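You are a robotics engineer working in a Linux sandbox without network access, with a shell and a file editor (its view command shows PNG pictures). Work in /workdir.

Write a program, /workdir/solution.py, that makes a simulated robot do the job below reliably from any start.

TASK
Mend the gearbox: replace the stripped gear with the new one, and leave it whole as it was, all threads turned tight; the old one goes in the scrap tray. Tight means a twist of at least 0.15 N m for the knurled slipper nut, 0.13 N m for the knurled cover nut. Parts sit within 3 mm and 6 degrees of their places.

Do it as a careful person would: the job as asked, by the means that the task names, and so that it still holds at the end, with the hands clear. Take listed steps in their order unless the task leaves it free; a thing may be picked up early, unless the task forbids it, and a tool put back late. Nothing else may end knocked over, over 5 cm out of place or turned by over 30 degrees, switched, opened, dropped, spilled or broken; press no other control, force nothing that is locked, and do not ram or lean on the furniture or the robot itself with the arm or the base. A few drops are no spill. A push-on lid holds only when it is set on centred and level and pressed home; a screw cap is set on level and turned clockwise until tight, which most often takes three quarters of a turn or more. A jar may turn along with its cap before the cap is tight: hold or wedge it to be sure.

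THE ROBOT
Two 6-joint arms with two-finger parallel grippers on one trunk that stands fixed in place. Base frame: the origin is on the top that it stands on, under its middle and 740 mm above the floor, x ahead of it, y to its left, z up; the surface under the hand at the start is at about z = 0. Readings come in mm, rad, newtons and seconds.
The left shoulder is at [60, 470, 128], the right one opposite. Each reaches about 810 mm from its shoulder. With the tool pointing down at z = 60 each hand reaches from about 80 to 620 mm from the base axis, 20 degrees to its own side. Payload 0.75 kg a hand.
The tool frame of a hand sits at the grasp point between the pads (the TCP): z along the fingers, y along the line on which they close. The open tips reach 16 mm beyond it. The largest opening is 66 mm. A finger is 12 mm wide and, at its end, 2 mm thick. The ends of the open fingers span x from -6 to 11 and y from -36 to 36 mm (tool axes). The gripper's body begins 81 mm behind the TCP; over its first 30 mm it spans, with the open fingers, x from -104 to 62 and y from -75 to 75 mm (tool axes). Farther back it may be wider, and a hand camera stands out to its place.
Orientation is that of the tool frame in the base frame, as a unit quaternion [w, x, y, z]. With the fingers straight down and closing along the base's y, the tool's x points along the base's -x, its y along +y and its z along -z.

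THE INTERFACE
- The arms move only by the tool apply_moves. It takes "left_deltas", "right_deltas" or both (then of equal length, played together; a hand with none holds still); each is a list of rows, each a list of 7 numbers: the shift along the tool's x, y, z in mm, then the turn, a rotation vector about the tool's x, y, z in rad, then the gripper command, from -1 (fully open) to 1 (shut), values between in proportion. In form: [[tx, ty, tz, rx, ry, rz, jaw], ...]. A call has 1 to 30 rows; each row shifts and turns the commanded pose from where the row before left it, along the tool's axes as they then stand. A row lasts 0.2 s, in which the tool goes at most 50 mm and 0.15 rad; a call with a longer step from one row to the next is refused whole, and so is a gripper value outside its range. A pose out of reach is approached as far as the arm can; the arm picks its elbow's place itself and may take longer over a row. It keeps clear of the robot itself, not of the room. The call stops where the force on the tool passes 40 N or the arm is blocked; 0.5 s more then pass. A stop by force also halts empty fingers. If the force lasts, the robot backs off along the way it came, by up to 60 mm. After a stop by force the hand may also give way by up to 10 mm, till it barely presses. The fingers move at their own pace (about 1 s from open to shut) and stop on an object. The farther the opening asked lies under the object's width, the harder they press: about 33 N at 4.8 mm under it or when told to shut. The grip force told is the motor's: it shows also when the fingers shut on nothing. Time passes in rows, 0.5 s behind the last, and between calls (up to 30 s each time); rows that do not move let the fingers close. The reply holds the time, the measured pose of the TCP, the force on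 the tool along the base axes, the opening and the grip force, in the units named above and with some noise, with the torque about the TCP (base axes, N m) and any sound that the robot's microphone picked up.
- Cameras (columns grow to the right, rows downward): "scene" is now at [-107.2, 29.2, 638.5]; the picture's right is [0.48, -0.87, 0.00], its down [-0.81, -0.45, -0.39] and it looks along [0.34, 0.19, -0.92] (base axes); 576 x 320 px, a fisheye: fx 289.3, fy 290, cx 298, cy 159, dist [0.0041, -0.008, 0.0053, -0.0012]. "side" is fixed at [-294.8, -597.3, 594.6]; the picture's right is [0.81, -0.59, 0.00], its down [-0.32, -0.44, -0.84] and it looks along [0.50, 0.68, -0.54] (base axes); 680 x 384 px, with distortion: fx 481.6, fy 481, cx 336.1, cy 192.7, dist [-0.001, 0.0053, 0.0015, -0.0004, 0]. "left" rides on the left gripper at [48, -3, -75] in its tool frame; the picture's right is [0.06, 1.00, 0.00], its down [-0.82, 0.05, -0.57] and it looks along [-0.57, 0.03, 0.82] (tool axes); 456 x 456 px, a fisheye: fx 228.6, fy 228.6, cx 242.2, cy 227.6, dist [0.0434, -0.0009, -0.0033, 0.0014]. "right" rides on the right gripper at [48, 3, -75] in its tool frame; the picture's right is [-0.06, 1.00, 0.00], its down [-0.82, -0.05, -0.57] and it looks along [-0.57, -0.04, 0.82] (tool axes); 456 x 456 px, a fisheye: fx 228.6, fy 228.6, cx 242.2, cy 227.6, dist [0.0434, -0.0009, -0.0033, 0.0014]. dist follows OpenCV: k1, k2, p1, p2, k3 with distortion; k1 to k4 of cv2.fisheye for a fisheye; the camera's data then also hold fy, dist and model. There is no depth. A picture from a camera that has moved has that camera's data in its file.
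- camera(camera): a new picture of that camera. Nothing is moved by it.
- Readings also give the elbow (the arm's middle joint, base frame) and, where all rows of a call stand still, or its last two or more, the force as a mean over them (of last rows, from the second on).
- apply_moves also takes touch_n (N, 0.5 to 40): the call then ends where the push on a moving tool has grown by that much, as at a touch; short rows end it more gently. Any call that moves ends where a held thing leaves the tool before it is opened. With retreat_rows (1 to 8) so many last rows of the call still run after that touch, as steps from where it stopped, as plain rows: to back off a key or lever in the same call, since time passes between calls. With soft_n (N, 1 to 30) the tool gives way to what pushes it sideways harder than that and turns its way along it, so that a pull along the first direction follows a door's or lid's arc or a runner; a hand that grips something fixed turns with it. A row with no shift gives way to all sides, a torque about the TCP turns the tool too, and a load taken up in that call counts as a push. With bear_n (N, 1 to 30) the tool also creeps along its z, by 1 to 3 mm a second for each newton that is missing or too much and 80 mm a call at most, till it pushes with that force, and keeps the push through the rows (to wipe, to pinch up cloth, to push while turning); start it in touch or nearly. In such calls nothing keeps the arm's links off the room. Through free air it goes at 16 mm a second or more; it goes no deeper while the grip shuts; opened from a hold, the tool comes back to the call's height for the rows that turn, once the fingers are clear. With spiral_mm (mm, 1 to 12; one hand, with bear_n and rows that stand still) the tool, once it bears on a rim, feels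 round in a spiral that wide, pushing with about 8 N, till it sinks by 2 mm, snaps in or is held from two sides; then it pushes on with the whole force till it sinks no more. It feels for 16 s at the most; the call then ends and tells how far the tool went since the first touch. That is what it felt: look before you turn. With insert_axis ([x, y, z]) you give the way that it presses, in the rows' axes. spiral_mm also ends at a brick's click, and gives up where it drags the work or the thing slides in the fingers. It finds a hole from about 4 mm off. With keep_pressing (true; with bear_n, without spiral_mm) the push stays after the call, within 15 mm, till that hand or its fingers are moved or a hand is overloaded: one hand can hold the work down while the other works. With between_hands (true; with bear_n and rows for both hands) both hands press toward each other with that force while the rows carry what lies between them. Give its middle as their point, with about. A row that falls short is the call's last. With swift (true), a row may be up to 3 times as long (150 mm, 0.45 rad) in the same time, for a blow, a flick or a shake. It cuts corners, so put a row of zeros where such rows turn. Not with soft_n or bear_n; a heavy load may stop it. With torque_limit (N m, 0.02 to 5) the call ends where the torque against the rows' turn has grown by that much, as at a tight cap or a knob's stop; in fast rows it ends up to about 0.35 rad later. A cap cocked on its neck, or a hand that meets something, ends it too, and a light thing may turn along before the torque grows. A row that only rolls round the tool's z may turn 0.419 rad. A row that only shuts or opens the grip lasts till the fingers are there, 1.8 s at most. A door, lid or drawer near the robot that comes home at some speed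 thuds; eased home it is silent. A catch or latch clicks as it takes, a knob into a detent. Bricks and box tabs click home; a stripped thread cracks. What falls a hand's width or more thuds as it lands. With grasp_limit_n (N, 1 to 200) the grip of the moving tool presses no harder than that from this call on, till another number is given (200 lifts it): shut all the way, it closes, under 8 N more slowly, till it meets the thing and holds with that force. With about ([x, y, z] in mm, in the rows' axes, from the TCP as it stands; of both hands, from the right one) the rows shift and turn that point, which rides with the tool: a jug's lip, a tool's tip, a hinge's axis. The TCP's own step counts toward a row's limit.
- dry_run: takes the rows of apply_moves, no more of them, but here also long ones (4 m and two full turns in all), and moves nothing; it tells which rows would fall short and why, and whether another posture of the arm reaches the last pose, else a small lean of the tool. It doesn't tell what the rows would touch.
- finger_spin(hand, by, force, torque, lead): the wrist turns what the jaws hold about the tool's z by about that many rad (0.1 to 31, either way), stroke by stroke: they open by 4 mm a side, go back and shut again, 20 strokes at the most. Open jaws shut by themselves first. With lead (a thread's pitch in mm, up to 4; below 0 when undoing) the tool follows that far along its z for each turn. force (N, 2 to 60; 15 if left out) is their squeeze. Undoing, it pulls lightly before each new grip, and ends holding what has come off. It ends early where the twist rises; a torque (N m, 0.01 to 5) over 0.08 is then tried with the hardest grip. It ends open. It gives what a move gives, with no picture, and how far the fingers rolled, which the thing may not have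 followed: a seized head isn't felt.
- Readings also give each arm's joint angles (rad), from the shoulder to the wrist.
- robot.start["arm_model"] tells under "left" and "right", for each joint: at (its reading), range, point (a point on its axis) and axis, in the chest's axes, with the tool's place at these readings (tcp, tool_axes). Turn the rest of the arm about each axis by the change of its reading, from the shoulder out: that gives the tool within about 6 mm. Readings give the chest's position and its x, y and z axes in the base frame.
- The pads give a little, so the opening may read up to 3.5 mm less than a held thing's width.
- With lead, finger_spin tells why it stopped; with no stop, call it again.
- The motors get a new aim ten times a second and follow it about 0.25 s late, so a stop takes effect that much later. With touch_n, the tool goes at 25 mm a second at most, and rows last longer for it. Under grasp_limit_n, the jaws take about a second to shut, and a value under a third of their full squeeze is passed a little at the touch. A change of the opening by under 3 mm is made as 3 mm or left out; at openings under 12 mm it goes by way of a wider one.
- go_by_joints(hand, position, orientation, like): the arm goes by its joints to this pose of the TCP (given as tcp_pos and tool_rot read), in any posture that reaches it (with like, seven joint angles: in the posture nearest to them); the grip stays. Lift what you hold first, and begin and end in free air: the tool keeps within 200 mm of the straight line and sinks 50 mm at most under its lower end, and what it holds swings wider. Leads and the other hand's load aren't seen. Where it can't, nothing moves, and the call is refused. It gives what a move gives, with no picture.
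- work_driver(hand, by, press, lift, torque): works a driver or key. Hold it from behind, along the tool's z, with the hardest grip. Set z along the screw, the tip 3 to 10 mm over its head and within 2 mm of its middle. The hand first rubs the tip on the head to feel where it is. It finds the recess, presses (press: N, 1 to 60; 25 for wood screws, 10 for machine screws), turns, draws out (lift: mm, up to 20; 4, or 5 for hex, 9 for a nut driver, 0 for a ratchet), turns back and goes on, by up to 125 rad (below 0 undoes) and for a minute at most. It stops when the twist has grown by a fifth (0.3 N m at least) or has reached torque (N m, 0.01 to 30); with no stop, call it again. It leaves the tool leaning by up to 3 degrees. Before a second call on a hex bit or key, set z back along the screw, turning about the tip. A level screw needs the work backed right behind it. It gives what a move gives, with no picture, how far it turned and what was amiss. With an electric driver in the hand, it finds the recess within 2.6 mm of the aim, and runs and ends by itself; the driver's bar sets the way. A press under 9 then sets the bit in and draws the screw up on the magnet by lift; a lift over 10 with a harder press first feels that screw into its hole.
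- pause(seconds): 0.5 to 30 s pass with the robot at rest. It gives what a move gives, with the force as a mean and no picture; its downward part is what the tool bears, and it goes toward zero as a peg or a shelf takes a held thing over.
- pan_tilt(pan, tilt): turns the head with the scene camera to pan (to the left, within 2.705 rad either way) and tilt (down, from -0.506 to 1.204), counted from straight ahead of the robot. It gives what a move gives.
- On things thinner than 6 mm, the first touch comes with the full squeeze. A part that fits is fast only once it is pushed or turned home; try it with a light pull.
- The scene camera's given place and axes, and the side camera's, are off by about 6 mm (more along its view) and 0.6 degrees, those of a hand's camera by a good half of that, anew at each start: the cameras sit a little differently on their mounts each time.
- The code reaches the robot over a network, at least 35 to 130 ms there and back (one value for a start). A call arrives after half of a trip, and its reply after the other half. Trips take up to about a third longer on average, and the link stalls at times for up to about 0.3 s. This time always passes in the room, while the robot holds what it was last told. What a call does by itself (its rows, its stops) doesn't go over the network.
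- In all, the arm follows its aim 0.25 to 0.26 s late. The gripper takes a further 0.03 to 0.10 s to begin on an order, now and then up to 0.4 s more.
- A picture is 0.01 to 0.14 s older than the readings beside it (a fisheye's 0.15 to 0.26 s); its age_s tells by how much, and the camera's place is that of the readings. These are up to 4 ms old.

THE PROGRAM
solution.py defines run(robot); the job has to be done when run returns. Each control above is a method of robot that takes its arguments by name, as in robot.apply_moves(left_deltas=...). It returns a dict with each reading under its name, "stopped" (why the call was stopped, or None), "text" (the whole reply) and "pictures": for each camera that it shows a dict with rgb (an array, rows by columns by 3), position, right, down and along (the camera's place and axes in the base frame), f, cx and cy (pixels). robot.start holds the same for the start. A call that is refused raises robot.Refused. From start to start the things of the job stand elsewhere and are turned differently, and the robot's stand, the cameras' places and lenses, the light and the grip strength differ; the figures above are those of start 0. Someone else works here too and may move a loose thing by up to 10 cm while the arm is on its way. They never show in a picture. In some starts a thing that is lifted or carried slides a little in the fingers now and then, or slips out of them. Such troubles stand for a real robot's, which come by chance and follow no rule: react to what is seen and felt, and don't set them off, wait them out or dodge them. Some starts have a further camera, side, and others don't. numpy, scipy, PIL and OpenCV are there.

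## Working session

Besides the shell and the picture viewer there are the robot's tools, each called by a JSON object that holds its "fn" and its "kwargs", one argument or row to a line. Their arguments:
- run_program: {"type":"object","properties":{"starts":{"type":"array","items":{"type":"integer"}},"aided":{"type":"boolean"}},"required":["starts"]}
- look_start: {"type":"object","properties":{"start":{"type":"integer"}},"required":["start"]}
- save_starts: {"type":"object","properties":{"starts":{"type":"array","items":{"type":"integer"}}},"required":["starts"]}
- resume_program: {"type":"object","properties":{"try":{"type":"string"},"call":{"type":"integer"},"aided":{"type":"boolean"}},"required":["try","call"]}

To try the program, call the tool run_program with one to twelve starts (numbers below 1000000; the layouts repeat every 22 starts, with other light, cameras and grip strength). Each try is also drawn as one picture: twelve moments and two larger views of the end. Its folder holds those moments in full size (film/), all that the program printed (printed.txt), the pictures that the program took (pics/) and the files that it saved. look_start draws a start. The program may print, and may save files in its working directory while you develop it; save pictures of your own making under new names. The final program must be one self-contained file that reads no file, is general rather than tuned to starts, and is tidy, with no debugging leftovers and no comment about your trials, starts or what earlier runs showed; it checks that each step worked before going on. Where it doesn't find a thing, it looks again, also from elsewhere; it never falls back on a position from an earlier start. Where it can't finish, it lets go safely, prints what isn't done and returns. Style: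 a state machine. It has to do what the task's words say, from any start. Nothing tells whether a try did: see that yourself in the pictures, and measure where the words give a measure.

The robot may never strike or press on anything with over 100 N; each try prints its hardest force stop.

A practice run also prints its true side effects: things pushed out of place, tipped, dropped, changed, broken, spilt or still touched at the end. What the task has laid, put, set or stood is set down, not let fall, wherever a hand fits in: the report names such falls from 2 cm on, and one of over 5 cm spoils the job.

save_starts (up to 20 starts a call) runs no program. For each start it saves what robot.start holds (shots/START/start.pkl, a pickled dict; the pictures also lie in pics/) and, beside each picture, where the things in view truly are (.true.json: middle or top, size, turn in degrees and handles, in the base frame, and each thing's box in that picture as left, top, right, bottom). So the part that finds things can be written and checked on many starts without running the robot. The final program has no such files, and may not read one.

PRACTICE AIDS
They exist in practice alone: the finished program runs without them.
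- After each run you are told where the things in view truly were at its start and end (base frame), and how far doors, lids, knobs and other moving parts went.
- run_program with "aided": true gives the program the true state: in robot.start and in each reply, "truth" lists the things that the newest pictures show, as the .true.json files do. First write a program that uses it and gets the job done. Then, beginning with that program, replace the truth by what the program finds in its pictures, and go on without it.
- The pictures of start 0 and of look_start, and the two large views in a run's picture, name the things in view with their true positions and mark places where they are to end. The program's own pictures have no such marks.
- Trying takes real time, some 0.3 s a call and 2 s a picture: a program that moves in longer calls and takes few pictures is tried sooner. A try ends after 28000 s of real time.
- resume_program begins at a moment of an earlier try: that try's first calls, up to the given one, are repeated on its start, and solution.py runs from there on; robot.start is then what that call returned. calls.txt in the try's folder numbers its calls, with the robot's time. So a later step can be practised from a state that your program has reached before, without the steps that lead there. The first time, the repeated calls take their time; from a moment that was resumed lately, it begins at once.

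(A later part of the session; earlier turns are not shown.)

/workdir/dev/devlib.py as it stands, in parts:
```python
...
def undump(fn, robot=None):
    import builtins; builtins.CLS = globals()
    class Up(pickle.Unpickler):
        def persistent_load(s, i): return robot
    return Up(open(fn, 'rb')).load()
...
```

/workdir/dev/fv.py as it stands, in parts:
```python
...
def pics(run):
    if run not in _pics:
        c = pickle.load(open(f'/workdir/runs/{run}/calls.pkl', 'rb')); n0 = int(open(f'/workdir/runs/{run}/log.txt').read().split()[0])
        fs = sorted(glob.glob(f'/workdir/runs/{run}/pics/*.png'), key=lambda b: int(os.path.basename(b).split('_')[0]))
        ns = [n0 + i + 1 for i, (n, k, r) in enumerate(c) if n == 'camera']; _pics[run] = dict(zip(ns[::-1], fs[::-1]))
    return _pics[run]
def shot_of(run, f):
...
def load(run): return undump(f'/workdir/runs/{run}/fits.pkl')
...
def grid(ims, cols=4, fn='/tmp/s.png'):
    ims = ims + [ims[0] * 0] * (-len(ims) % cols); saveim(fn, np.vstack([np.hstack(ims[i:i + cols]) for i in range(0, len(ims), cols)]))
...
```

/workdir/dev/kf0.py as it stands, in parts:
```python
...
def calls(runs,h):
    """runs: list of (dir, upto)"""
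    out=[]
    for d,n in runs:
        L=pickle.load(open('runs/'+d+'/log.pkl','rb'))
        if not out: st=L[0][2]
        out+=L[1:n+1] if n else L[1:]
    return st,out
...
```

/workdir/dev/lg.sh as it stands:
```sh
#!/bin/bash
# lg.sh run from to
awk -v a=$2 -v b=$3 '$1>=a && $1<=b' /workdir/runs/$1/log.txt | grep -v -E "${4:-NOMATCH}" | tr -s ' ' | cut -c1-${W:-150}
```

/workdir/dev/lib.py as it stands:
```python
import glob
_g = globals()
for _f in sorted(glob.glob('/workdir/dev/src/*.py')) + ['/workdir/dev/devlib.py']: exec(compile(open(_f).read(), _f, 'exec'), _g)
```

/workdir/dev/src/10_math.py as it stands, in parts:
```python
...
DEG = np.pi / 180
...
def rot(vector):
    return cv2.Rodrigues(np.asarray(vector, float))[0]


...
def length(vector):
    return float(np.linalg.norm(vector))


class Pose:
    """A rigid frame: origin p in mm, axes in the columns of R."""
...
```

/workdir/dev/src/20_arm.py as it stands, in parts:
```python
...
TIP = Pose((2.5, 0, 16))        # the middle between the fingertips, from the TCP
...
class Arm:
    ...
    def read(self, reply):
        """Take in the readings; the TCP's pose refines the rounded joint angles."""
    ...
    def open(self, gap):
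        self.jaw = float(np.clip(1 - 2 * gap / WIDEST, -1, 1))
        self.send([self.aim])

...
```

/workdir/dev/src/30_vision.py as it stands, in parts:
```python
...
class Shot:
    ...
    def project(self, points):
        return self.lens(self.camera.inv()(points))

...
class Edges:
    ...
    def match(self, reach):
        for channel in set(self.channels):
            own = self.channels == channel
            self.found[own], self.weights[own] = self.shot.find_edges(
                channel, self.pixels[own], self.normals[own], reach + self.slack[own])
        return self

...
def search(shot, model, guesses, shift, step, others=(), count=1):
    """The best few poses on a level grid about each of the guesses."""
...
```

```bash
cd /workdir/runs; ls 036_start34/pics | tail -32 | tr '\n' ' '; ls 036_start26/pics | grep -E "^3[2-4]" | tr '\n' ' '; cat ../dev/fv.py; cat ../dev/cal.py; python - <<'EOF'
import pickle
c=pickle.load(open('/workdir/runs/036_start34/calls.pkl','rb'))
for i in range(130,138):
    n,k,r=c[i]; print(i+1,n,len(k.get('right_deltas',[])),r.get('time'),r.get('right_tcp_pos'),r.get('right_finger_gap'),r.get('right_force'),[(t['centre'],t.get('tilt'),t['yaw']) for t in r.get('truth',[]) or [] if t['name']=='clutch cover'], [l for l in r['text'].split('\n') if 'heard' in l])
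EOF
```

```text
165_right.json 165_right.png 174_right.json 174_right.png 177_right.json 177_right.png 181_right.json 181_right.png 190_right.json 190_right.png 194_right.json 194_right.png 197_right.json 197_right.png 206_right.json 206_right.png 210_right.json 210_right.png 213_right.json 213_right.png 222_right.json 222_right.png 225_right.json 225_right.png 229_right.json 229_right.png 238_right.json 238_right.png 241_right.json 241_right.png 245_right.json 245_right.png 324_right.json 324_right.png 327_right.json 327_right.png 329_right.json 329_right.png 334_right.json 334_right.png 336_right.json 336_right.png 343_right.json 343_right.png 346_right.json 346_right.png 348_right.json 348_right.png """load(run) -> fits with shots"""
exec(open('/workdir/dev/lib.py').read())
import json, sys
Prism.rough = 0.0
from PIL import Image
_shots = {}
_pics = {}
def pics(run):
    if run not in _pics:
        c = pickle.load(open(f'/workdir/runs/{run}/calls.pkl', 'rb')); n0 = int(open(f'/workdir/runs/{run}/log.txt').read().split()[0])
        fs = sorted(glob.glob(f'/workdir/runs/{run}/pics/*.png'), key=lambda b: int(os.path.basename(b).split('_')[0]))
        ns = [n0 + i + 1 for i, (n, k, r) in enumerate(c) if n == 'camera']; _pics[run] = dict(zip(ns[::-1], fs[::-1]))
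    return _pics[run]
def shot_of(run, f):
    key = (run, f['n'])
    if key not in _shots:
        base = pics(run)[f['n']]
        j = json.load(open(base[:-4] + '.json')); j['rgb'] = np.array(Image.open(base).convert('RGB'))
        s = Shot(j); s.camera = f['camera']; s.mask_hand(f['mount'], f['gap']); s.n = f['n']
        if len(_shots) > 60: _shots.clear()
        _shots[key] = s
    return _shots[key]
def load(run): return undump(f'/workdir/runs/{run}/fits.pkl')
def crop(shot, fit, size=None, out=330, label=''):
    e = fit.edges; lo, hi = e.pixels.min(0) - 14, e.pixels.max(0) + 14; c = (lo + hi) / 2; r = size or (hi - lo).max() / 2
    sc = out / (2 * r); M = np.array([[sc, 0, (r - c[0]) * sc], [0, sc, (r - c[1]) * sc]])
    im = cv2.warpAffine(shot.rgb, M, (out, out), flags=cv2.INTER_CUBIC)
    px = shot.project(fit.pose(e.points)); ok = fit.backed
    for u, g in zip(px, ok): cv2.circle(im, tuple(((u - c + r) * sc * 16).astype(int)), 20, (0, 255, 0) if g else (255, 0, 255), -1, cv2.LINE_AA, 4)
    cv2.putText(im, f'{label} {fit.good}/{fit.count}', (3, 12), 0, .42, (255, 255, 0), 1, cv2.LINE_AA)
    return im
def grid(ims, cols=4, fn='/tmp/s.png'):
    ims = ims + [ims[0] * 0] * (-len(ims) % cols); saveim(fn, np.vstack([np.hstack(ims[i:i + cols]) for i in range(0, len(ims), cols)]))
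def refit(run, f, model=None): return Fit(shot_of(run, f), model or f['model'], f['guess'], f['spread'], f['others'], f['reaches'])
if __name__ == '__main__':
    ims = []
    for a in sys.argv[1:]:
        run, ns = a.split(':'); F = load(run)
        for n in ns.split(','):
            n, _, k = n.partition('.'); f = [f for f in F if f['n'] == int(n)][int(k or 0)]
            ims.append(crop(shot_of(run, f), refit(run, f), label=f"{run[4:]} {n} {f['tag']}"))
    grid(ims)
"""calibrate model numbers on recorded fits"""
exec(open('/workdir/dev/fv.py').read().split("if __name__")[0])
RUNS = ['032_start21', '032_start0', '032_start13']
_F = {}
def pick(parts, tags, runs=None, first=True):
    out = []
    for run in runs or RUNS:
        if run not in _F: _F[run] = load(run)
        seen = set()
        for f in sorted(_F[run], key=lambda f: (f['n'], -f['good'])):
            if f['part'] in parts and f['tag'] in tags and (f['n'], f['tag']) not in seen:
                seen.add((f['n'], f['tag'])); out.append((run, f, shot_of(run, f)))
    return out
def fit1(item, model, spread=None, guess='pose'):
    run, f, shot = item
    return Fit(shot, model, f[guess], spread or f['spread'], f['others'], f['reaches'])
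def soft(fit):
    if not fit.count: return 0
    e = fit.edges; m = e.misses(e.shot.camera.inv() * fit.pose)
    return np.mean(e.weights.clip(0, .5) * 2 / (1 + (m / (.6 + e.slack)) ** 2))
def tune(items, make, x, steps, rounds=2):
    x = list(x); sc = lambda x: np.mean([soft(fit1(it, make(*x))) for it in items]); best = sc(x)
    for r in range(rounds):
        for i, st in enumerate(steps):
            if not st: continue
            for d in (1, -1):
                moved = False
                while True:
                    y = list(x); y[i] = round(y[i] + d * st, 3); s = sc(y)
                    if s <= best: break
                    x, best, moved = y, s, True
                if moved: break
        print(x, round(best, 3), flush=True)
    return x
def show(items, model, n=12, cols=4, out=330):
    fits = [fit1(it, model, guess='guess') for it in items]
    print(' '.join(f"{it[1]['n']}{it[1]['tag'][6]}:{f.good}/{f.count}" for it, f in zip(items, fits)))
    order = sorted(range(len(items)), key=lambda i: fits[i].share)[:n]
    grid([crop(items[i][2], fits[i], out=out, label=f"{items[i][0][9:]} {items[i][1]['n']} {items[i][1]['tag']}") for i in order if fits[i].count], cols)
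131 apply_moves 20 295.4 [189.0, -44.0, 208.3] 32.2 [1.4, 3.0, -0.4] [([191.0, -63.0, 176.0], 0, -98.0)] []
132 camera 0 None None None None [([191.0, -63.0, 176.0], 0, -98.0)] []
133 apply_moves 21 300.6 [184.7, -354.0, 101.5] 40.1 [6.8, 6.8, 9.7] [([180.0, -379.0, 88.0], 49, -72.0)] []
134 camera 0 None None None None [([180.0, -379.0, 88.0], 50, -72.0)] []
135 apply_moves 1 301.8 [184.6, -354.0, 101.4] 40.1 [7.3, 7.0, 9.8] [([180.0, -379.0, 88.0], 50, -72.0)] []
136 apply_moves 1 302.9 [180.5, -358.5, 96.3] 47.0 [3.4, 3.2, 2.2] [([177.0, -385.0, 81.0], 62, -65.0)] []
137 apply_moves 20 305.0 [175.0, -365.0, 112.4] 45.9 [1.4, 1.9, 1.5] [([308.0, -376.0, 30.0], 94, -84.0)] []
138 apply_moves 1 305.8 [175.0, -365.1, 112.3] 45.9 [0.7, 2.1, 1.0] [([311.0, -382.0, 27.0], 90, -84.0)] []
```

```bash
cd /workdir/dev; cat > pv.py <<'EOF'
"""pv.py run:n,n ... raw pictures side by side -> /tmp/s.png"""
exec(open('/workdir/dev/fv.py').read().split("if __name__")[0])
ims = []
for a in sys.argv[1:]:
    run, ns = a.split(':')
    for n in ns.split(','):
        im = np.array(Image.open(pics(run)[int(n)]).convert('RGB')); im = np.ascontiguousarray(cv2.resize(im, (456, 456)) if im.shape[0] != 456 else im)
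        cv2.putText(im, f'{run[4:]} {n}', (150, 440), 0, .5, (255, 255, 0), 1, cv2.LINE_AA); ims.append(im)
grid(ims, 3)
EOF
python - <<'EOF'
import pickle
for r,a,b in (('036_start34',130,150),('036_start26',326,349)):
    c=pickle.load(open(f'/workdir/runs/{r}/calls.pkl','rb')); print([i+1 for i in range(a,b) if c[i][0]=='camera'])
EOF
```

```text
[132, 134, 142, 145, 148]
[333, 336, 339, 343, 346, 349]
```

```bash
cd /workdir/dev; python pv.py 036_start34:132,134,142 036_start26:333,336,339
```

```text
(no output)
```

View /tmp/s.png

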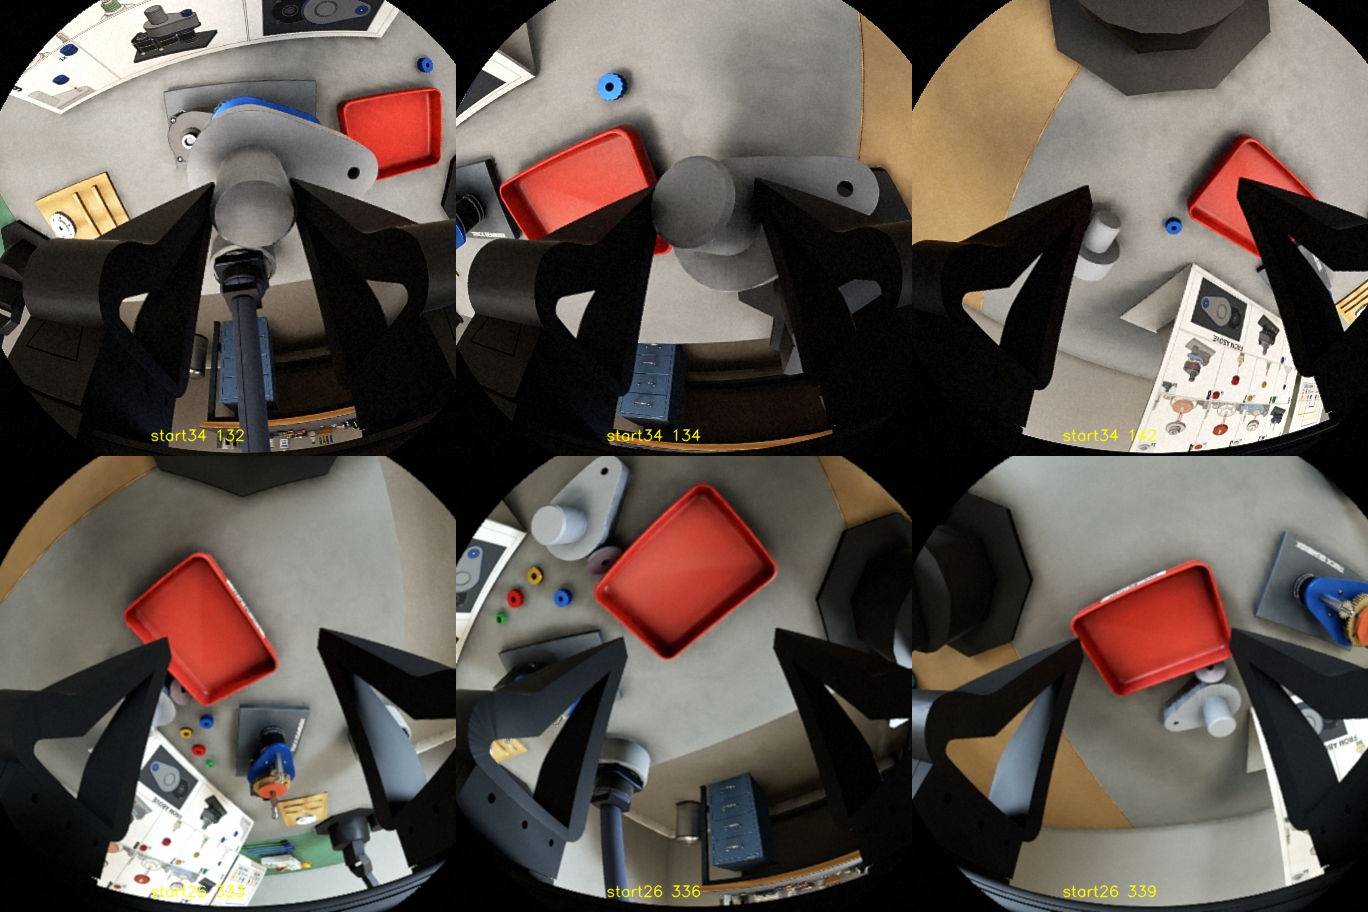

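```bash
cd /workdir/dev; cat > /tmp/a.py <<'EOF'
exec(open('/workdir/dev/fv.py').read().split("if __name__")[0])
c=pickle.load(open('/workdir/runs/036_start26/calls.pkl','rb'))
for i in range(324,330):
    n,k,r=c[i]; print(i+1,n,len(k.get('right_deltas',[])),r.get('time'),r.get('right_tcp_pos'),r.get('right_finger_gap'),r.get('right_finger_force'),[(t['centre'],t.get('tilt'),t['yaw']) for t in r.get('truth',[]) or [] if t['name']=='pressure plate'])
print(np.round(np.array(c[326][1]['right_deltas'])[:, :6],2)[:14].tolist())
print([l for l in c[326][2]['text'].split('\n') if not l.startswith(('left','right','chest'))])
run='036_start34'; F=load(run); f=[f for f in F if f['n']==142][0]; s=shot_of(run,f)
def back(px,z):
    from scipy.optimize import least_squares
    return least_squares(lambda p: s.project(np.array([*p,z]))-px,[150,-400]).x
for px in [(1053,47),(1127,95),(1215,86),(1270,38)]: p=back(np.array(px)-(912,0),0); print(p, length(p-(60,-470)))
c=pickle.load(open('/workdir/runs/036_start34/calls.pkl','rb'))
J=undump(sorted(glob.glob('/workdir/runs/036_start34/ck/0132*'))[0]); a=J.arm
p=a.sent
for row in c[132][1]['right_deltas']:
    p=p*Pose(row[:3],rot(row[3:6])); cv=p*TIP*J.part.held; print(np.round(cv.p), round(cv.yaw/DEG), np.round(cv((72,0,0))[:2]), end=' | ')
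EOF
python /tmp/a.py
```

```text
325 apply_moves 15 610.1 [184.0, -38.9, 160.8] 18.5 29.1 [([182.0, -40.0, 145.0], 0, -114.0)]
326 camera 0 None None None None [([182.0, -40.0, 145.0], 0, -114.0)]
327 apply_moves 25 614.0 [137.1, -243.0, 172.7] 0.0 19.9 [([251.0, -196.0, 16.0], 118, 75.0)]
328 apply_moves 1 614.8 [137.3, -243.1, 172.8] 0.0 19.8 [([251.0, -196.0, 16.0], 118, 75.0)]
329 apply_moves 1 616.1 [137.2, -243.3, 172.9] 33.1 0.1 [([251.0, -196.0, 16.0], 118, 75.0)]
330 apply_moves 4 617.5 [137.4, -243.4, 172.9] 33.1 0.1 [([251.0, -196.0, 16.0], 118, 75.0)]
[[-1.77, -0.49, -11.79, -0.0, 0.0, -0.0], [-8.07, -18.32, 0.32, 0.0, -0.0, -0.13], [-5.68, -19.21, 0.3, 0.0, -0.0, -0.13], [-2.87, -19.83, 0.28, 0.0, 0.0, -0.13], [-0.69, -20.05, 0.25, 0.0, 0.0, -0.13], [1.84, -19.99, 0.23, 0.0, 0.0, -0.13], [4.34, -19.62, 0.21, 0.0, 0.0, -0.13], [6.78, -18.94, 0.19, 0.0, 0.0, -0.13], [9.44, -18.54, 0.16, 0.0, 0.0, -0.13], [11.29, -16.69, 0.21, 0.0, 0.0, -0.13], [13.29, -15.17, 0.2, 0.0, 0.0, -0.13], [15.1, -13.41, 0.18, 0.0, 0.0, -0.13], [16.67, -11.44, 0.16, 0.0, 0.0, -0.12], [17.98, -9.29, 0.15, 0.0, 0.0, -0.12]]
['time: 614.0', 'head pan, tilt: [0.0, 1.098]', 'heard: thud', 'stopped in row 12 (right hand): the held thing left the tool; the commanded pose is now the measured one']
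[ 161.67 -520.98] 113.73025084249163
[ 160.97 -428.34] 109.22606386556247
[  97.84 -367.58] 109.18682565947235
[  17.81 -361.65] 116.27974306121959
[190. -45. 153.] -98 [ 180. -117.] | [189. -74. 152.] -98 [ 178. -145.] | [ 187. -103.  151.] -98 [ 177. -174.] | [ 186. -132.  150.] -98 [ 176. -203.] | [ 185. -161.  150.] -98 [ 175. -232.] | [ 184. -190.  149.] -98 [ 173. -262.] | [ 182. -219.  148.] -98 [ 172. -290.] | [ 181. -248.  148.] -98 [ 171. -319.] | [ 180. -277.  147.] -98 [ 170. -348.] | [ 179. -305.  147.] -98 [ 169. -377.] | [ 179. -333.  147.] -98 [ 168. -404.] | [ 178. -362.  147.] -98 [ 167. -433.] | [ 178. -362.  121.] -98 [ 167. -433.] | [ 178. -362.   97.] -98 [ 167. -433.] | [ 178. -362.   73.] -98 [ 167. -433.] | [ 178. -362.   49.] -99 [ 167. -433.] | [ 178. -362.   25.] -99 [ 167. -433.] | [ 178. -362.   25.] -99 [ 167. -433.] | [ 178. -362.   25.] -99 [ 167. -433.] | [ 178. -362.   25.] -99 [ 167. -433.] | [ 179. -361.   27.] -99 [ 169. -432.] | 
```

```bash
cd /workdir/dev; ./lg.sh 036_start27 120 135; ./lg.sh 036_start27 578 592;  ./lg.sh 036_start27 626 640; echo; grep -h -B3 "! sight_loose" ../runs/036_start{32,36,47}/log.txt | tr -s ' ' | cut -c1-110; echo; ./lg.sh 036_start47 690 712 tint
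```

```text
 120 press 5.0 -> 0.0 foot 0.9 off [-45.3 -147.9] [-4.2, -4.2, 3.6]
 123 tint [105. 187. 256.] 0.179
 123 ! sight_loose it is not where it was [(39, 46)]
 123 TROUBLE it is not where it was
 123 == recover cover nut t=266
 125 == find cover nut t=274
 128 tint [ 94.5 182.5 256. ] 0.162
 128 tint [ 94.5 182.5 256. ] 0.162
 128 == take_off cover t=280
 131 box 91/157 91/157 [0.1 -0.3 0.3] z0.1 T[388, -72] y116 t
 133 box 95/130 95/130 [0.1 1.0 0.0] z-0.1 T[388, -72] y116 t
 580 box 94/96 [-0.5 -0.1 -0.1] z-0.1 T[388, -72] y116 t
 580 tint [231. 32. 26.5] 0.029
 580 rise 35/46 33/46 17/46 14/46 -0.7 T[387, -69] y23 t0 z[121.0, 132.0]
 580 == pick_up cover t=1116
 583 ! sight_loose it is not where it was [(12, 87), (10, 86)]
 583 TROUBLE it is not where it was
 583 grip right [-90.0 0.0 0.0] onward False
 583 == recover cover t=1124
 585 == find cover t=1129
 591 tint [89. 81. 85.] 0.017
 591 tint [106. 99. 102.] 0.012
 628 box 62/79 62/79 [-1.0 -0.4 0.3] z0.0 T[388, -72] y116 t
 628 rise 37/78 39/78 37/78 31/96 None T[378, -53] y116 t0 z[66.0, 138.0]
 628 == pick_up cover nut t=1236
 631 tint [125. 217. 256.] 0.227
 631 ! sight_loose it is not where it was [(35, 46), (35, 46)]
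 631 TROUBLE it is not where it was
 631 grip right [95.0 0.0 5.4] onward False
 631 == recover cover nut t=1241
 633 == find cover nut t=1248
 636 tint [ 92. 176. 256.] 0.152
 636 == pick_up cover nut t=1253
 639 tint [122.5 212.5 256. ] 0.22
 639 ! sight_loose it is not where it was [(39, 46)]
 639 TROUBLE it is not where it was
 639 grip right [95.0 0.0 5.4] onward False
 639 == recover cover nut t=1260

 228 press 5.0 -> 3.4 foot 0.4 off [-34.7 -182.9] [-0.6, -0.6, 0.6]
 229 press 5.0 -> 0.2 foot 0.1 off [-34.8 -182.9] [-0.7, -2.8, 9.0]
 232 tint [255. 80. 64.5] 0.224
 232 ! sight_loose it is not where it was [(46, 46)]
--
 545 tint [219. 186. 85.] 0.098
 545 loose 29/46 29/46 [0.4 0.1 0.0] [123.6 -284.7 0.0] T[133, -285] y87 t0 z[0.0, 7.0]
 545 == pick_up collar t=1076
 549 ! sight_loose it is not where it was [(0, 46), (10, 46)]
--
 697 rise 45/78 45/78 44/78 32/96 0.3 T[202, -32] y-60 t0 z[66.0, 138.0]
 697 == pick_up cover nut t=1376
 700 tint [105. 182. 251.] 0.181
 700 ! sight_loose it is not where it was [(46, 46)]
--
 711 tint [ 67. 134. 210.] 0.125
 711 == pick_up cover nut t=1410
 715 tint [ 96. 161.5 223.5] 0.184
 715 ! sight_loose it is not where it was [(41, 46)]
--
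 463 tint [135. 88. 21.] 0.044
 463 rise 16/24 15/25 13/32 20/46 -0.7 T[184, 57] y-70 t0 z[114.0, 121.0]
 463 == pick_up slipper nut t=1006
 466 ! sight_loose it is not where it was [(0, 46), (0, 46)]
--
 565 rise 11/24 13/28 9/28 11/46 None T[182, 29] y-101 t0 z[114.0, 121.0]
 565 == pick_up slipper nut t=1040
 569 tint [234. 62. 52.5] 0.183
 569 ! sight_loose it is not where it was [(42, 46)]

 690 press 7.0 -> 7.6 foot 89.6 off [0.5 1.7] [-0.4, -0.6, -1.9]
 694 press 7.0 -> 3.4 foot 82.3 off [-0.6 -1.1] [2.1, 3.8, -0.4]
 695 press 7.0 -> 2.9 foot 79.4 off [-0.7 -1.1] [-0.3, -1.2, -1.1]
 698 press 7.0 -> 2.9 foot 82.5 off [-0.7 -0.9] [0.8, -0.4, -2.1]
 699 press 7.0 -> 3.2 foot 79.2 off [-0.7 -1.2] [-1.9, -5.0, -6.4]
 703 press 7.0 -> 4.7 foot 81.4 off [-0.4 -1.0] [-0.6, -2.7, -3.3]
 704 press 7.0 -> 4.0 foot 77.4 off [-0.5 -1.4] [-0.8, -0.2, -2.7]
 706 press 7.0 -> 5.1 foot 65.3 off [-0.3 0.3] [-1.2, -6.0, -4.1]
 707 press 2.3 -> -0.0 foot 65.3 off [-0.4 0.6] [3.5, 12.3, 6.6]
 710 box 68/83 [-1.3 0.9 -1.0] z0.0 T[182, 32] y-101 t
 710 rise 51/78 54/78 58/78 30/96 4.0 T[178, 10] y-101 t0 z[66.0, 138.0]
 710 TROUBLE it sits 4 mm too high
 710 == recover cover t=1308
 712 == take_off cover t=1311
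```

```bash
cd /workdir/runs; cat > /tmp/b.py <<'EOF'
import glob,re,collections,numpy as np
R=collections.defaultdict(list); T=collections.defaultdict(list); P=[]
for f in sorted(glob.glob('036_*/log.txt')):
    part=st=None; lines=open(f).read().split('\n')
    for i,l in enumerate(lines):
        m=re.match(r' *\d+ == (\w+) (.*) t=',l)
        if m: st,part=m.groups()
        m=re.search(r'rise (?:\d+/\d+ ){4}(\S+) .*z\[([\d.]+)',l)
        if m: R[part].append(f"{m[1]}@{m[2][:-2]}")
        m=re.search(r'tint \[([^\]]*)\]',l)
        if m and st!='find': T[part].append([float(x) for x in m[1].split()])
for k,v in R.items(): print(k,' '.join(v))
for k,v in T.items():
    v=np.array(v); c=v/v.sum(1,keepdims=True)-1/3; m=np.median(c,0); u=m/np.linalg.norm(m); a=c@u; off=np.linalg.norm(c-a[:,None]*u,axis=1)
    print(k,len(v),np.round((m+1/3)*300),'along',np.round(np.percentile(a,[0,5,50,100]),3),'off',np.round(np.percentile(off,[50,95,100]),3))
EOF
python /tmp/b.py; cd ../dev; ./lg.sh 036_start47 1025 1048 tint | tail -14;  ./lg.sh 036_start47 526 531 tint
```

```text
new gear 1.2@74 1.4@74 1.5@74 1.6@74 1.7@74 0.8@74 1.1@74 0.2@74 0.2@74
friction disc -1.5@86 -1.3@86 -1.0@86 -2.6@86 -1.8@86 -1.7@86 -1.8@86 -3.0@86 -1.0@86
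pressure plate -0.6@90 -0.4@90 1.3@90 -0.3@90 1.2@90 -0.3@90 1.2@90 -2.1@90 2.5@90
spring 0.0@101 -1.2@101 -0.3@101 -0.3@101 0.4@101 2.2@101 -1.4@101 -0.6@101 0.2@101
collar -0.4@114 -2.8@114 -0.7@114 None@114 -0.9@114 0.4@114 -0.3@114 None@114 -1.1@114
slipper nut -0.7@121 -0.4@121 None@126 4.1@126 0.7@121 -1.1@121 1.3@121 -0.4@121 0.7@121 -1.7@121 0.4@121
cover None@66 0.3@66 3.2@66 4.6@66 1.8@66 4.2@66 1.8@66 1.5@66 0.6@66 4.0@66 4.2@66 5.5@66 4.7@66 3.4@66
cover nut -1.3@99 0.5@99 -0.8@99 0.7@99 0.0@99 0.3@99 -0.0@99
cover nut 40 [ 38.  86. 177.] along [0.146 0.152 0.335 0.433] off [0.009 0.06  0.063]
cover 64 [101. 100.  99.] along [-0.006 -0.003  0.002  0.038] off [0.007 0.014 0.017]
slipper nut 38 [238.  34.  27.] along [0.374 0.427 0.563 0.658] off [0.005 0.01  0.016]
collar 43 [156. 112.  33.] along [0.148 0.172 0.295 0.389] off [0.011 0.037 0.061]
spring 40 [ 61. 173.  65.] along [0.177 0.213 0.301 0.413] off [0.01  0.048 0.065]
pressure plate 36 [103.  99.  97.] along [-0.     0.     0.012  0.047] off [0.002 0.011 0.012]
friction disc 36 [177.  76.  47.] along [0.212 0.23  0.319 0.374] off [0.004 0.011 0.013]
stripped gear 9 [132. 104.  64.] along [0.095 0.114 0.161 0.18 ] off [0.005 0.014 0.017]
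new gear 33 [104. 101.  95.] along [0.    0.001 0.019 0.036] off [0.001 0.005 0.008]
None 7 [126. 105.  69.] along [0.112 0.113 0.138 0.167] off [0.005 0.008 0.008]
1025 press 7.0 -> 3.6 foot 81.7 off [-0.3 -0.2] [-6.4, 2.2, 1.9]
1026 press 7.0 -> 2.8 foot 78.9 off [-0.4 -0.2] [-10.0, -8.6, 0.5]
1035 press 7.0 -> 0.1 foot 85.3 off [0.8 0.2] [-6.4, -0.3, 6.5]
1036 press 7.0 -> 0.0 foot 85.3 off [0.8 0.2] [-4.1, 6.0, 7.6]
1045 press 7.0 -> 7.0 foot 78.5 off [0.2 0.9] [-3.5, 4.1, 6.6]
1046 press 7.0 -> 1.8 foot 76.8 off [-0.0 1.0] [-7.1, -8.4, 4.8]
1047 TROUBLE it sticks on the shaft
1047 == give_up cover t=1846
1047 == recover cover t=1846
 528 loose 38/46 [-0.0 0.2 0.0] [134.2 -353.4 0.0] T[136, -350] y-3 t0 z[0.0, 7.0]
 529 !! 529 apply_moves None ['stops so far: 2, the hardest at 40 N']
 530 loose 39/46 [0.3 -0.2 0.0] [134.5 -353.6 0.0] T[136, -350] y-3 t0 z[0.0, 7.0]
 531 !! 531 apply_moves None ['stops so far: 2, the hardest at 40 N']
 531 ! grasp something is in the way of the right hand []
 531 TROUBLE something is in the way of the right hand
 531 grip right [60.0 0.0 0.0] onward False
 531 == recover collar t=990
```

```bash
cd /workdir/runs; grep -h -B2 -A0 "ASKEW" 036_*/log.txt | grep -E "held" | tr -s ' ' | cut -c1-130; echo; cd ../dev; ./lg.sh 036_start32 519 546 tint
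```

```text
 450 held 16/19 [0.9 0.2 -0.0] [0.1 -0.1 3.7] tilt 0.7 gap 13.4 foot 137.4 ASKEW T[194, -15] y-65 t1 z[135.0, 149.0]
 454 held 18/18 [-0.2 -0.4 0.0] [-0.1 -0.6 3.7] tilt 0.3 gap 13.4 foot 25.4 ASKEW T[150, -252] y-39 t0 z[24.0, 37.0]
 500 held 20/34 20/34 [1.2 0.4 -0.0] [0.1 0.5 1.8] tilt 0.6 gap 18.5 foot 135.6 ASKEW T[193, -15] y-76 t0 z[132.0, 139.0]
 505 held 23/34 23/34 [-0.6 -0.0 0.0] [-0.6 0.4 1.8] tilt 0.9 gap 18.5 foot 25.9 ASKEW T[133, -279] y87 t1 z[22.0, 30.0]
 525 held 25/34 25/34 [1.1 -0.9 0.0] [0.6 0.2 1.7] tilt 0.1 gap 18.5 foot 20.6 ASKEW T[133, -281] y87 t0 z[18.0, 25.0]
 527 held 23/34 23/34 [-0.1 0.0 0.0] [0.6 0.3 1.7] tilt 0.5 gap 18.5 foot 27.8 ASKEW T[130, -278] y87 t1 z[25.0, 32.0]
 538 held 30/34 [-1.0 -0.1 0.0] [-0.4 0.1 1.7] tilt 0.6 gap 18.7 foot 24.7 ASKEW T[132, -280] y87 t3 z[25.0, 34.0]
 815 held 30/67 43/67 [1.0 1.8 0.4] [-6.4 1.4 52.4] tilt 3.3 gap 32.5 foot 139.3 ASKEW T[178, 0] y-63 t0 z[135.0, 207.0]
 818 held 39/67 33/76 [-1.1 0.0 0.7] [-7.5 1.4 53.1] tilt 11.0 gap 32.5 foot 25.5 ASKEW T[259, 103] y71 t1 z[22.0, 96.0]
 438 held 40/65 39/65 [2.0 0.0 0.0] [0.8 0.1 1.7] tilt 1.1 gap 53.8 foot 137.3 ASKEW T[186, 7] y-158 t1 z[132.0, 146.0]
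 443 held 33/65 33/65 [0.1 0.0 0.0] [0.8 0.1 1.7] tilt 1.4 gap 53.8 foot 21.8 ASKEW T[468, 337] y54 t1 z[19.0, 32.0]
 461 held 49/65 49/65 [1.2 0.6 0.0] [-0.7 -0.0 2.7] tilt 0.8 gap 53.8 foot 20.0 ASKEW T[465, 336] y53 t0 z[20.0, 33.0]
 463 held 51/65 51/65 [0.0 0.1 0.0] [-0.6 0.0 2.7] tilt 0.6 gap 53.8 foot 26.0 ASKEW T[470, 336] y53 t0 z[26.0, 38.0]
 759 held 53/69 32/71 [0.5 0.1 1.5] [-1.0 0.7 53.2] tilt 10.4 gap 32.2 foot 139.9 ASKEW T[176, -7] y-125 t0 z[137.0, 209.0]
 761 held 23/69 21/72 [0.0 0.0 0.0] [-1.0 0.7 53.2] tilt 10.0 gap 32.5 foot 25.1 ASKEW T[319, 311] y11 t2 z[18.0, 94.0]
 724 held 40/67 39/68 [0.1 1.7 1.1] [-0.8 1.3 52.1] tilt 4.8 gap 32.4 foot 143.8 ASKEW T[177, 10] y-101 t0 z[141.0, 213.0]
 726 held 52/67 48/67 [0.3 -0.9 1.7] [-0.5 0.4 53.8] tilt 2.3 gap 32.4 foot 24.0 ASKEW T[232, -321] y-55 t1 z[23.0, 96.0]
 783 held 43/68 42/69 [0.4 0.9 1.0] [-1.4 1.1 52.9] tilt 4.6 gap 32.4 foot 141.9 ASKEW T[178, 9] y-100 t0 z[139.0, 211.0]
 785 held 53/67 53/67 [0.3 -0.6 1.4] [-1.1 0.5 54.3] tilt 2.3 gap 32.4 foot 23.6 ASKEW T[232, -322] y-55 t0 z[22.0, 95.0]
 845 held 35/68 35/68 [0.3 1.4 0.8] [-0.7 1.5 52.8] tilt 4.1 gap 32.4 foot 143.5 ASKEW T[178, 9] y-101 t0 z[139.0, 211.0]
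 847 held 43/68 43/68 [-0.1 -0.1 0.7] [-0.7 1.4 53.5] tilt 2.9 gap 32.4 foot 24.1 ASKEW T[236, -319] y-55 t0 z[20.0, 93.0]
 894 held 25/69 34/69 [3.4 2.9 0.1] [2.2 1.7 53.1] tilt 3.9 gap 32.4 foot 139.4 ASKEW T[179, 12] y-100 t0 z[135.0, 207.0]
 896 held 39/68 44/68 [-2.7 -0.2 0.9] [-0.5 1.5 54.0] tilt 2.4 gap 32.4 foot 25.7 ASKEW T[240, -317] y-57 t0 z[22.0, 95.0]
1051 held 20/68 46/71 [2.6 -0.5 -0.3] [4.2 0.8 53.3] tilt 8.2 gap 31.6 foot 22.2 ASKEW T[234, -330] y-70 t5 z[19.0, 100.0]
 615 held 29/68 35/71 [3.3 1.8 0.5] [2.1 1.8 52.5] tilt 5.8 gap 32.3 foot 141.8 ASKEW T[169, 12] y-104 t1 z[138.0, 211.0]
 619 held 46/69 47/69 [-0.8 -0.8 0.9] [1.3 1.0 53.4] tilt 2.5 gap 32.1 foot 22.1 ASKEW T[267, 223] y-15 t1 z[18.0, 92.0]

 523 grasp miss [0.5 1.1 0.2 0.1 0.1 -0.1] gap 18.5 33.1
 525 held 25/34 25/34 [1.1 -0.9 0.0] [0.6 0.2 1.7] tilt 0.1 gap 18.5 foot 20.6 ASKEW T[133, -281] y87 t0 z[18.0, 25.0]
 525 grip right [30.0 0.0 0.0] onward False
 525 == set_down collar t=1035
 527 held 23/34 23/34 [-0.1 0.0 0.0] [0.6 0.3 1.7] tilt 0.5 gap 18.5 foot 27.8 ASKEW T[130, -278] y87 t1 z[25.0, 32.0]
 529 press 5.0 -> 6.2 foot 5.5 off [-62.2 -265.9] [-1.0, -2.4, -0.8]
 530 press 5.0 -> 3.2 foot 2.4 off [-61.9 -266.0] [-2.7, -7.4, 14.5]
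 531 press 5.0 -> 2.1 foot 0.3 off [-62.0 -265.6] [-3.0, -8.7, 21.9]
 532 press 5.0 -> 2.1 foot -1.8 off [-62.1 -265.7] [-3.6, -8.8, 22.8]
 533 !! 533 apply_moves stopped in row 1 (right hand): the force on the tool passed its limit at 50 N (the readings are from after the stop); the comm
 533 TROUBLE stopped in row 1 (right hand): the force on the tool passed its limit at 50 N (the readings are from after the stop); the commanded pose 
 533 == recover collar t=1051
 536 == set_down collar t=1060
 538 held 30/34 [-1.0 -0.1 0.0] [-0.4 0.1 1.7] tilt 0.6 gap 18.7 foot 24.7 ASKEW T[132, -280] y87 t3 z[25.0, 34.0]
 540 press 5.0 -> 5.5 foot 5.9 off [-62.9 -265.7] [-0.8, -0.7, -0.6]
 541 press 5.0 -> 6.5 foot -0.5 off [-64.1 -269.0] [0.5, -1.1, -0.3]
 542 press 5.0 -> 0.9 foot -1.5 off [-63.8 -268.4] [-3.4, -7.0, 16.3]
 545 loose 29/46 29/46 [0.4 0.1 0.0] [123.6 -284.7 0.0] T[133, -285] y87 t0 z[0.0, 7.0]
 545 == pick_up collar t=1076
```

```bash
cd /workdir/dev; python fv.py 036_start41:759.0,759.1,761.0,132 036_start59:615.0,615.1 036_start47:894.0,894.1,724.0 036_start40:815.0,815.1,818.0 2>&1 | tail -3
```

```text
    n, _, k = n.partition('.'); f = [f for f in F if f['n'] == int(n)][int(k or 0)]
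                                    ~~~~~~~~~~~~~~~~~~~~~~~~~~~~~~~~~~^^^^^^^^^^^^^
IndexError: list index out of range
```

```bash
cd /workdir/dev; python fv.py 036_start41:759.0,759.1,761.0,761.1 036_start59:615.0,615.1 036_start47:894.1,724.0 036_start40:815.0,815.1,818.0,818.1 2>&1 | tail -3
```

```text
(no output)
```

View /tmp/s.png

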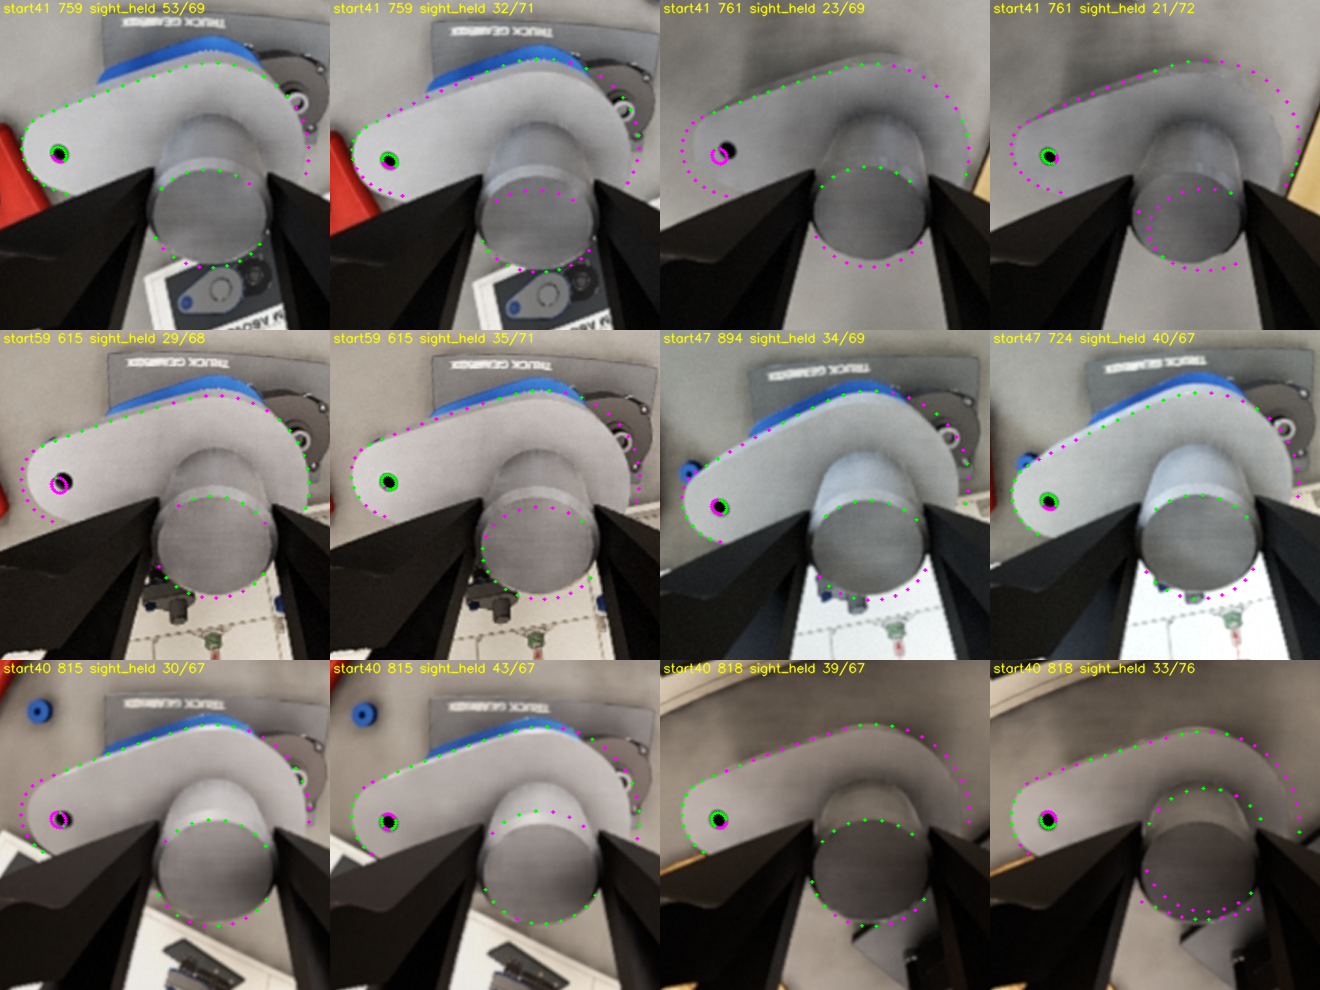

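```bash
cd /workdir/runs; cat > /tmp/c.py <<'EOF'
import glob,re,sys
for f in sorted(sum((glob.glob(a+'*/log.txt') for a in sys.argv[1:]),[])):
    out=[]; part=None; prev=None
    for l in open(f):
        m=re.match(r' *\d+ == (\w+) (.*) t=',l)
        if m:
            st,part=m.groups()
            if st in('take_off','pick_up','unscrew'): prev=0
        m=re.search(r'^ *(\d+) +held .*foot ([\d.-]+).* t(\d+) z\[([\d.-]+), ([\d.]+)',l)
        if m:
            H={'cover nut':13,'cover':72,'slipper nut':11,'collar':7,'spring':13,'pressure plate':11,'friction disc':4,'stripped gear':12,'new gear':12}[part]
            d=float(m[2])+H/2-(float(m[4])+float(m[5]))/2
            if abs(d-prev)>1.9 or int(m[3])>3: out.append(f"{m[1]}:{part[:3]}{part[-3:]}/{st[:4]} {d-prev:.1f} t{m[3]}")
            prev=d
        if 'left the tool' in l and '!!' in l: out.append(l.split()[0]+':OUT '+part)
    print(f.split('/')[0][4:],'; '.join(out))
EOF
python /tmp/c.py 036_ 032_; grep -B6 -m1 "left the tool" 032_start0/log.txt | tr -s ' ' | cut -c1-140
```

```text
start0 269:covnut/unsc 1.9 t0; 290:covver/take 0.6 t10; 292:covver/set_ 0.1 t11; 513:strear/set_ -3.7 t1; 669:OUT pressure plate; 687:preate/put_ 2.0 t1
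start13 
start21 
start26 327:OUT pressure plate
start27 
start32 450:spring/put_ 2.3 t1; 500:collar/put_ 3.7 t0; 525:collar/pick 2.6 t0; 538:collar/set_ -4.1 t3
start33 146:covver/set_ -2.2 t1; 253:slinut/unsc 4.2 t0; 316:slinut/unsc 4.2 t0; 317:OUT slipper nut
start34 137:OUT cover
start36 
start40 815:covver/take 4.3 t0
start41 228:covnut/unsc 2.5 t1; 340:collar/set_ 3.9 t1; 438:newear/put_ 4.4 t1; 443:newear/set_ -2.0 t1; 483:newear/put_ 2.5 t1; 759:covver/take 2.9 t0; 761:covver/set_ 2.2 t2
start43 
start45 299:friisc/set_ -2.2 t1; 370:friisc/pick -2.0 t0; 372:friisc/put_ 1.9 t0
start47 281:collar/set_ -1.5 t5; 724:covver/take 2.8 t0; 726:covver/set_ -2.3 t1; 783:covver/take 2.9 t0; 845:covver/take 4.5 t0; 894:covver/take 4.4 t0; 913:covver/put_ 2.5 t1; 1051:covver/set_ -2.4 t5
start59 615:covver/put_ 3.5 t1
 661 == pick_up pressure plate t=1310
 664 tint pressure plate [192. 186.5 182.5] 0.006
 664 loose 56/68 [-0.2 0.0 0.0] [219.6 352.9 0.0] T[220, 352] y-51 t0 z[0.0, 11.0]
 666 tint pressure plate [162.5 156. 153. ] 0.008
 666 loose 54/64 [0.2 0.2 0.0] [219.8 353.0 0.0] T[220, 352] y-51 t0 z[0.0, 11.0]
 668 grasp miss [0.7 -0.1 0.5 -0.0 0.0 -0.1] gap 18.4 33.2
 669 !! 669 apply_moves stopped in row 7 (left hand): the held thing left the tool; the commanded pose is now the measured one ['stopped in 
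```

```bash
cd /workdir/dev; cat > /tmp/a.py <<'EOF'
exec(open('/workdir/dev/fv.py').read().split("if __name__")[0])
c=pickle.load(open('/workdir/runs/036_start47/calls.pkl','rb'))
for i in list(range(297,310))+list(range(525,538)):
    n,k,r=c[i]
    if n!='camera':
        d=np.array(k['right_deltas']); print(i+1,len(d),np.round(d[:,:3].sum(0),1),r.get('right_tcp_pos'),r.get('right_finger_gap'),r.get('right_force'), r['right_joint angles'][6])
    else: print(i+1,'cam')
EOF
python /tmp/a.py; ./lg.sh 036_start47 305 312 tint
```

```text
298 1 [0. 0. 0.] [135.3, -348.6, 45.3] 27.7 [1.9, 2.8, -5.5] -0.045
299 24 [-114.2  322.  -127.9] [179.8, 25.1, 168.1] 27.7 [-2.8, -11.9, -2.3] 1.991
300 cam
301 8 [-2.   1.2 31.8] [179.9, 27.2, 129.6] 27.7 [0.2, 1.5, -1.1] 1.993
302 cam
303 6 [-2.4 -0.4 13.8] [182.9, 22.9, 115.3] 27.7 [-1.1, -4.0, -2.3] 1.983
304 1 [0. 0. 0.] [182.9, 22.7, 115.7] 27.7 [-0.3, -0.4, -2.6] 1.983
305 16 [  1.   -2.9 -56.8] [183.1, 22.5, 173.9] 27.7 [2.8, 11.6, 3.5] 1.983
306 1 [0. 0. 0.] [183.1, 22.5, 173.8] 27.7 [3.1, 11.1, 4.3] 1.983
307 7 [2.3 0.8 9.4] [181.4, 24.1, 162.6] 27.7 [3.9, 11.8, 3.9] 1.983
308 cam
309 8 [-0.3  0.9 27. ] [180.0, 26.9, 138.3] 27.7 [-1.6, -6.1, -2.5] 1.993
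310 cam
526 1 [0. 0. 0.] [181.2, 24.7, 144.8] 32.8 [-2.4, -8.1, -4.0] 2.0
527 23 [  76.  -328.3   85.5] [130.6, -346.8, 65.2] 32.8 [0.8, 3.7, 2.4] -0.052
528 cam
529 9 [ 0.1 -2.6 30.9] [130.2, -349.4, 38.4] 32.8 [0.0, -0.1, 3.8] -0.051
530 cam
531 8 [-1.7 -1.6 15.7] [130.1, -349.6, 37.7] 32.8 [-0.4, 0.3, 2.9] -0.051
532 1 [0. 0. 0.] [130.1, -349.7, 37.7] 32.8 [-0.4, 0.9, 3.6] -0.051
533 30 [   0.8    8.9 -142.8] [126.3, -351.9, 174.6] 32.8 [0.8, 0.7, -5.1] -0.042
534 2 [ 0.6 -0.1  2.1] [126.4, -351.9, 174.6] 32.8 [-2.2, -0.4, -2.1] -0.047
535 1 [0. 0. 0.] [126.5, -351.9, 174.7] 32.8 [-1.4, -0.9, -1.8] -0.047
536 10 [ -4.4  -6.6 108.7] [128.7, -349.5, 67.1] 32.8 [0.1, -0.4, 0.8] -0.026
537 cam
538 9 [-2.3 -2.6 32.3] [132.2, -347.5, 35.6] 32.8 [0.5, -2.7, 1.7] -0.052
 305 == take_off spring t=596
 308 box 112/124 [-0.3 0.3 -0.4] z-0.2 T[182, 32] y-101 t
 310 box 95/111 [0.2 -0.3 0.3] z-0.2 T[182, 32] y-101 t
```

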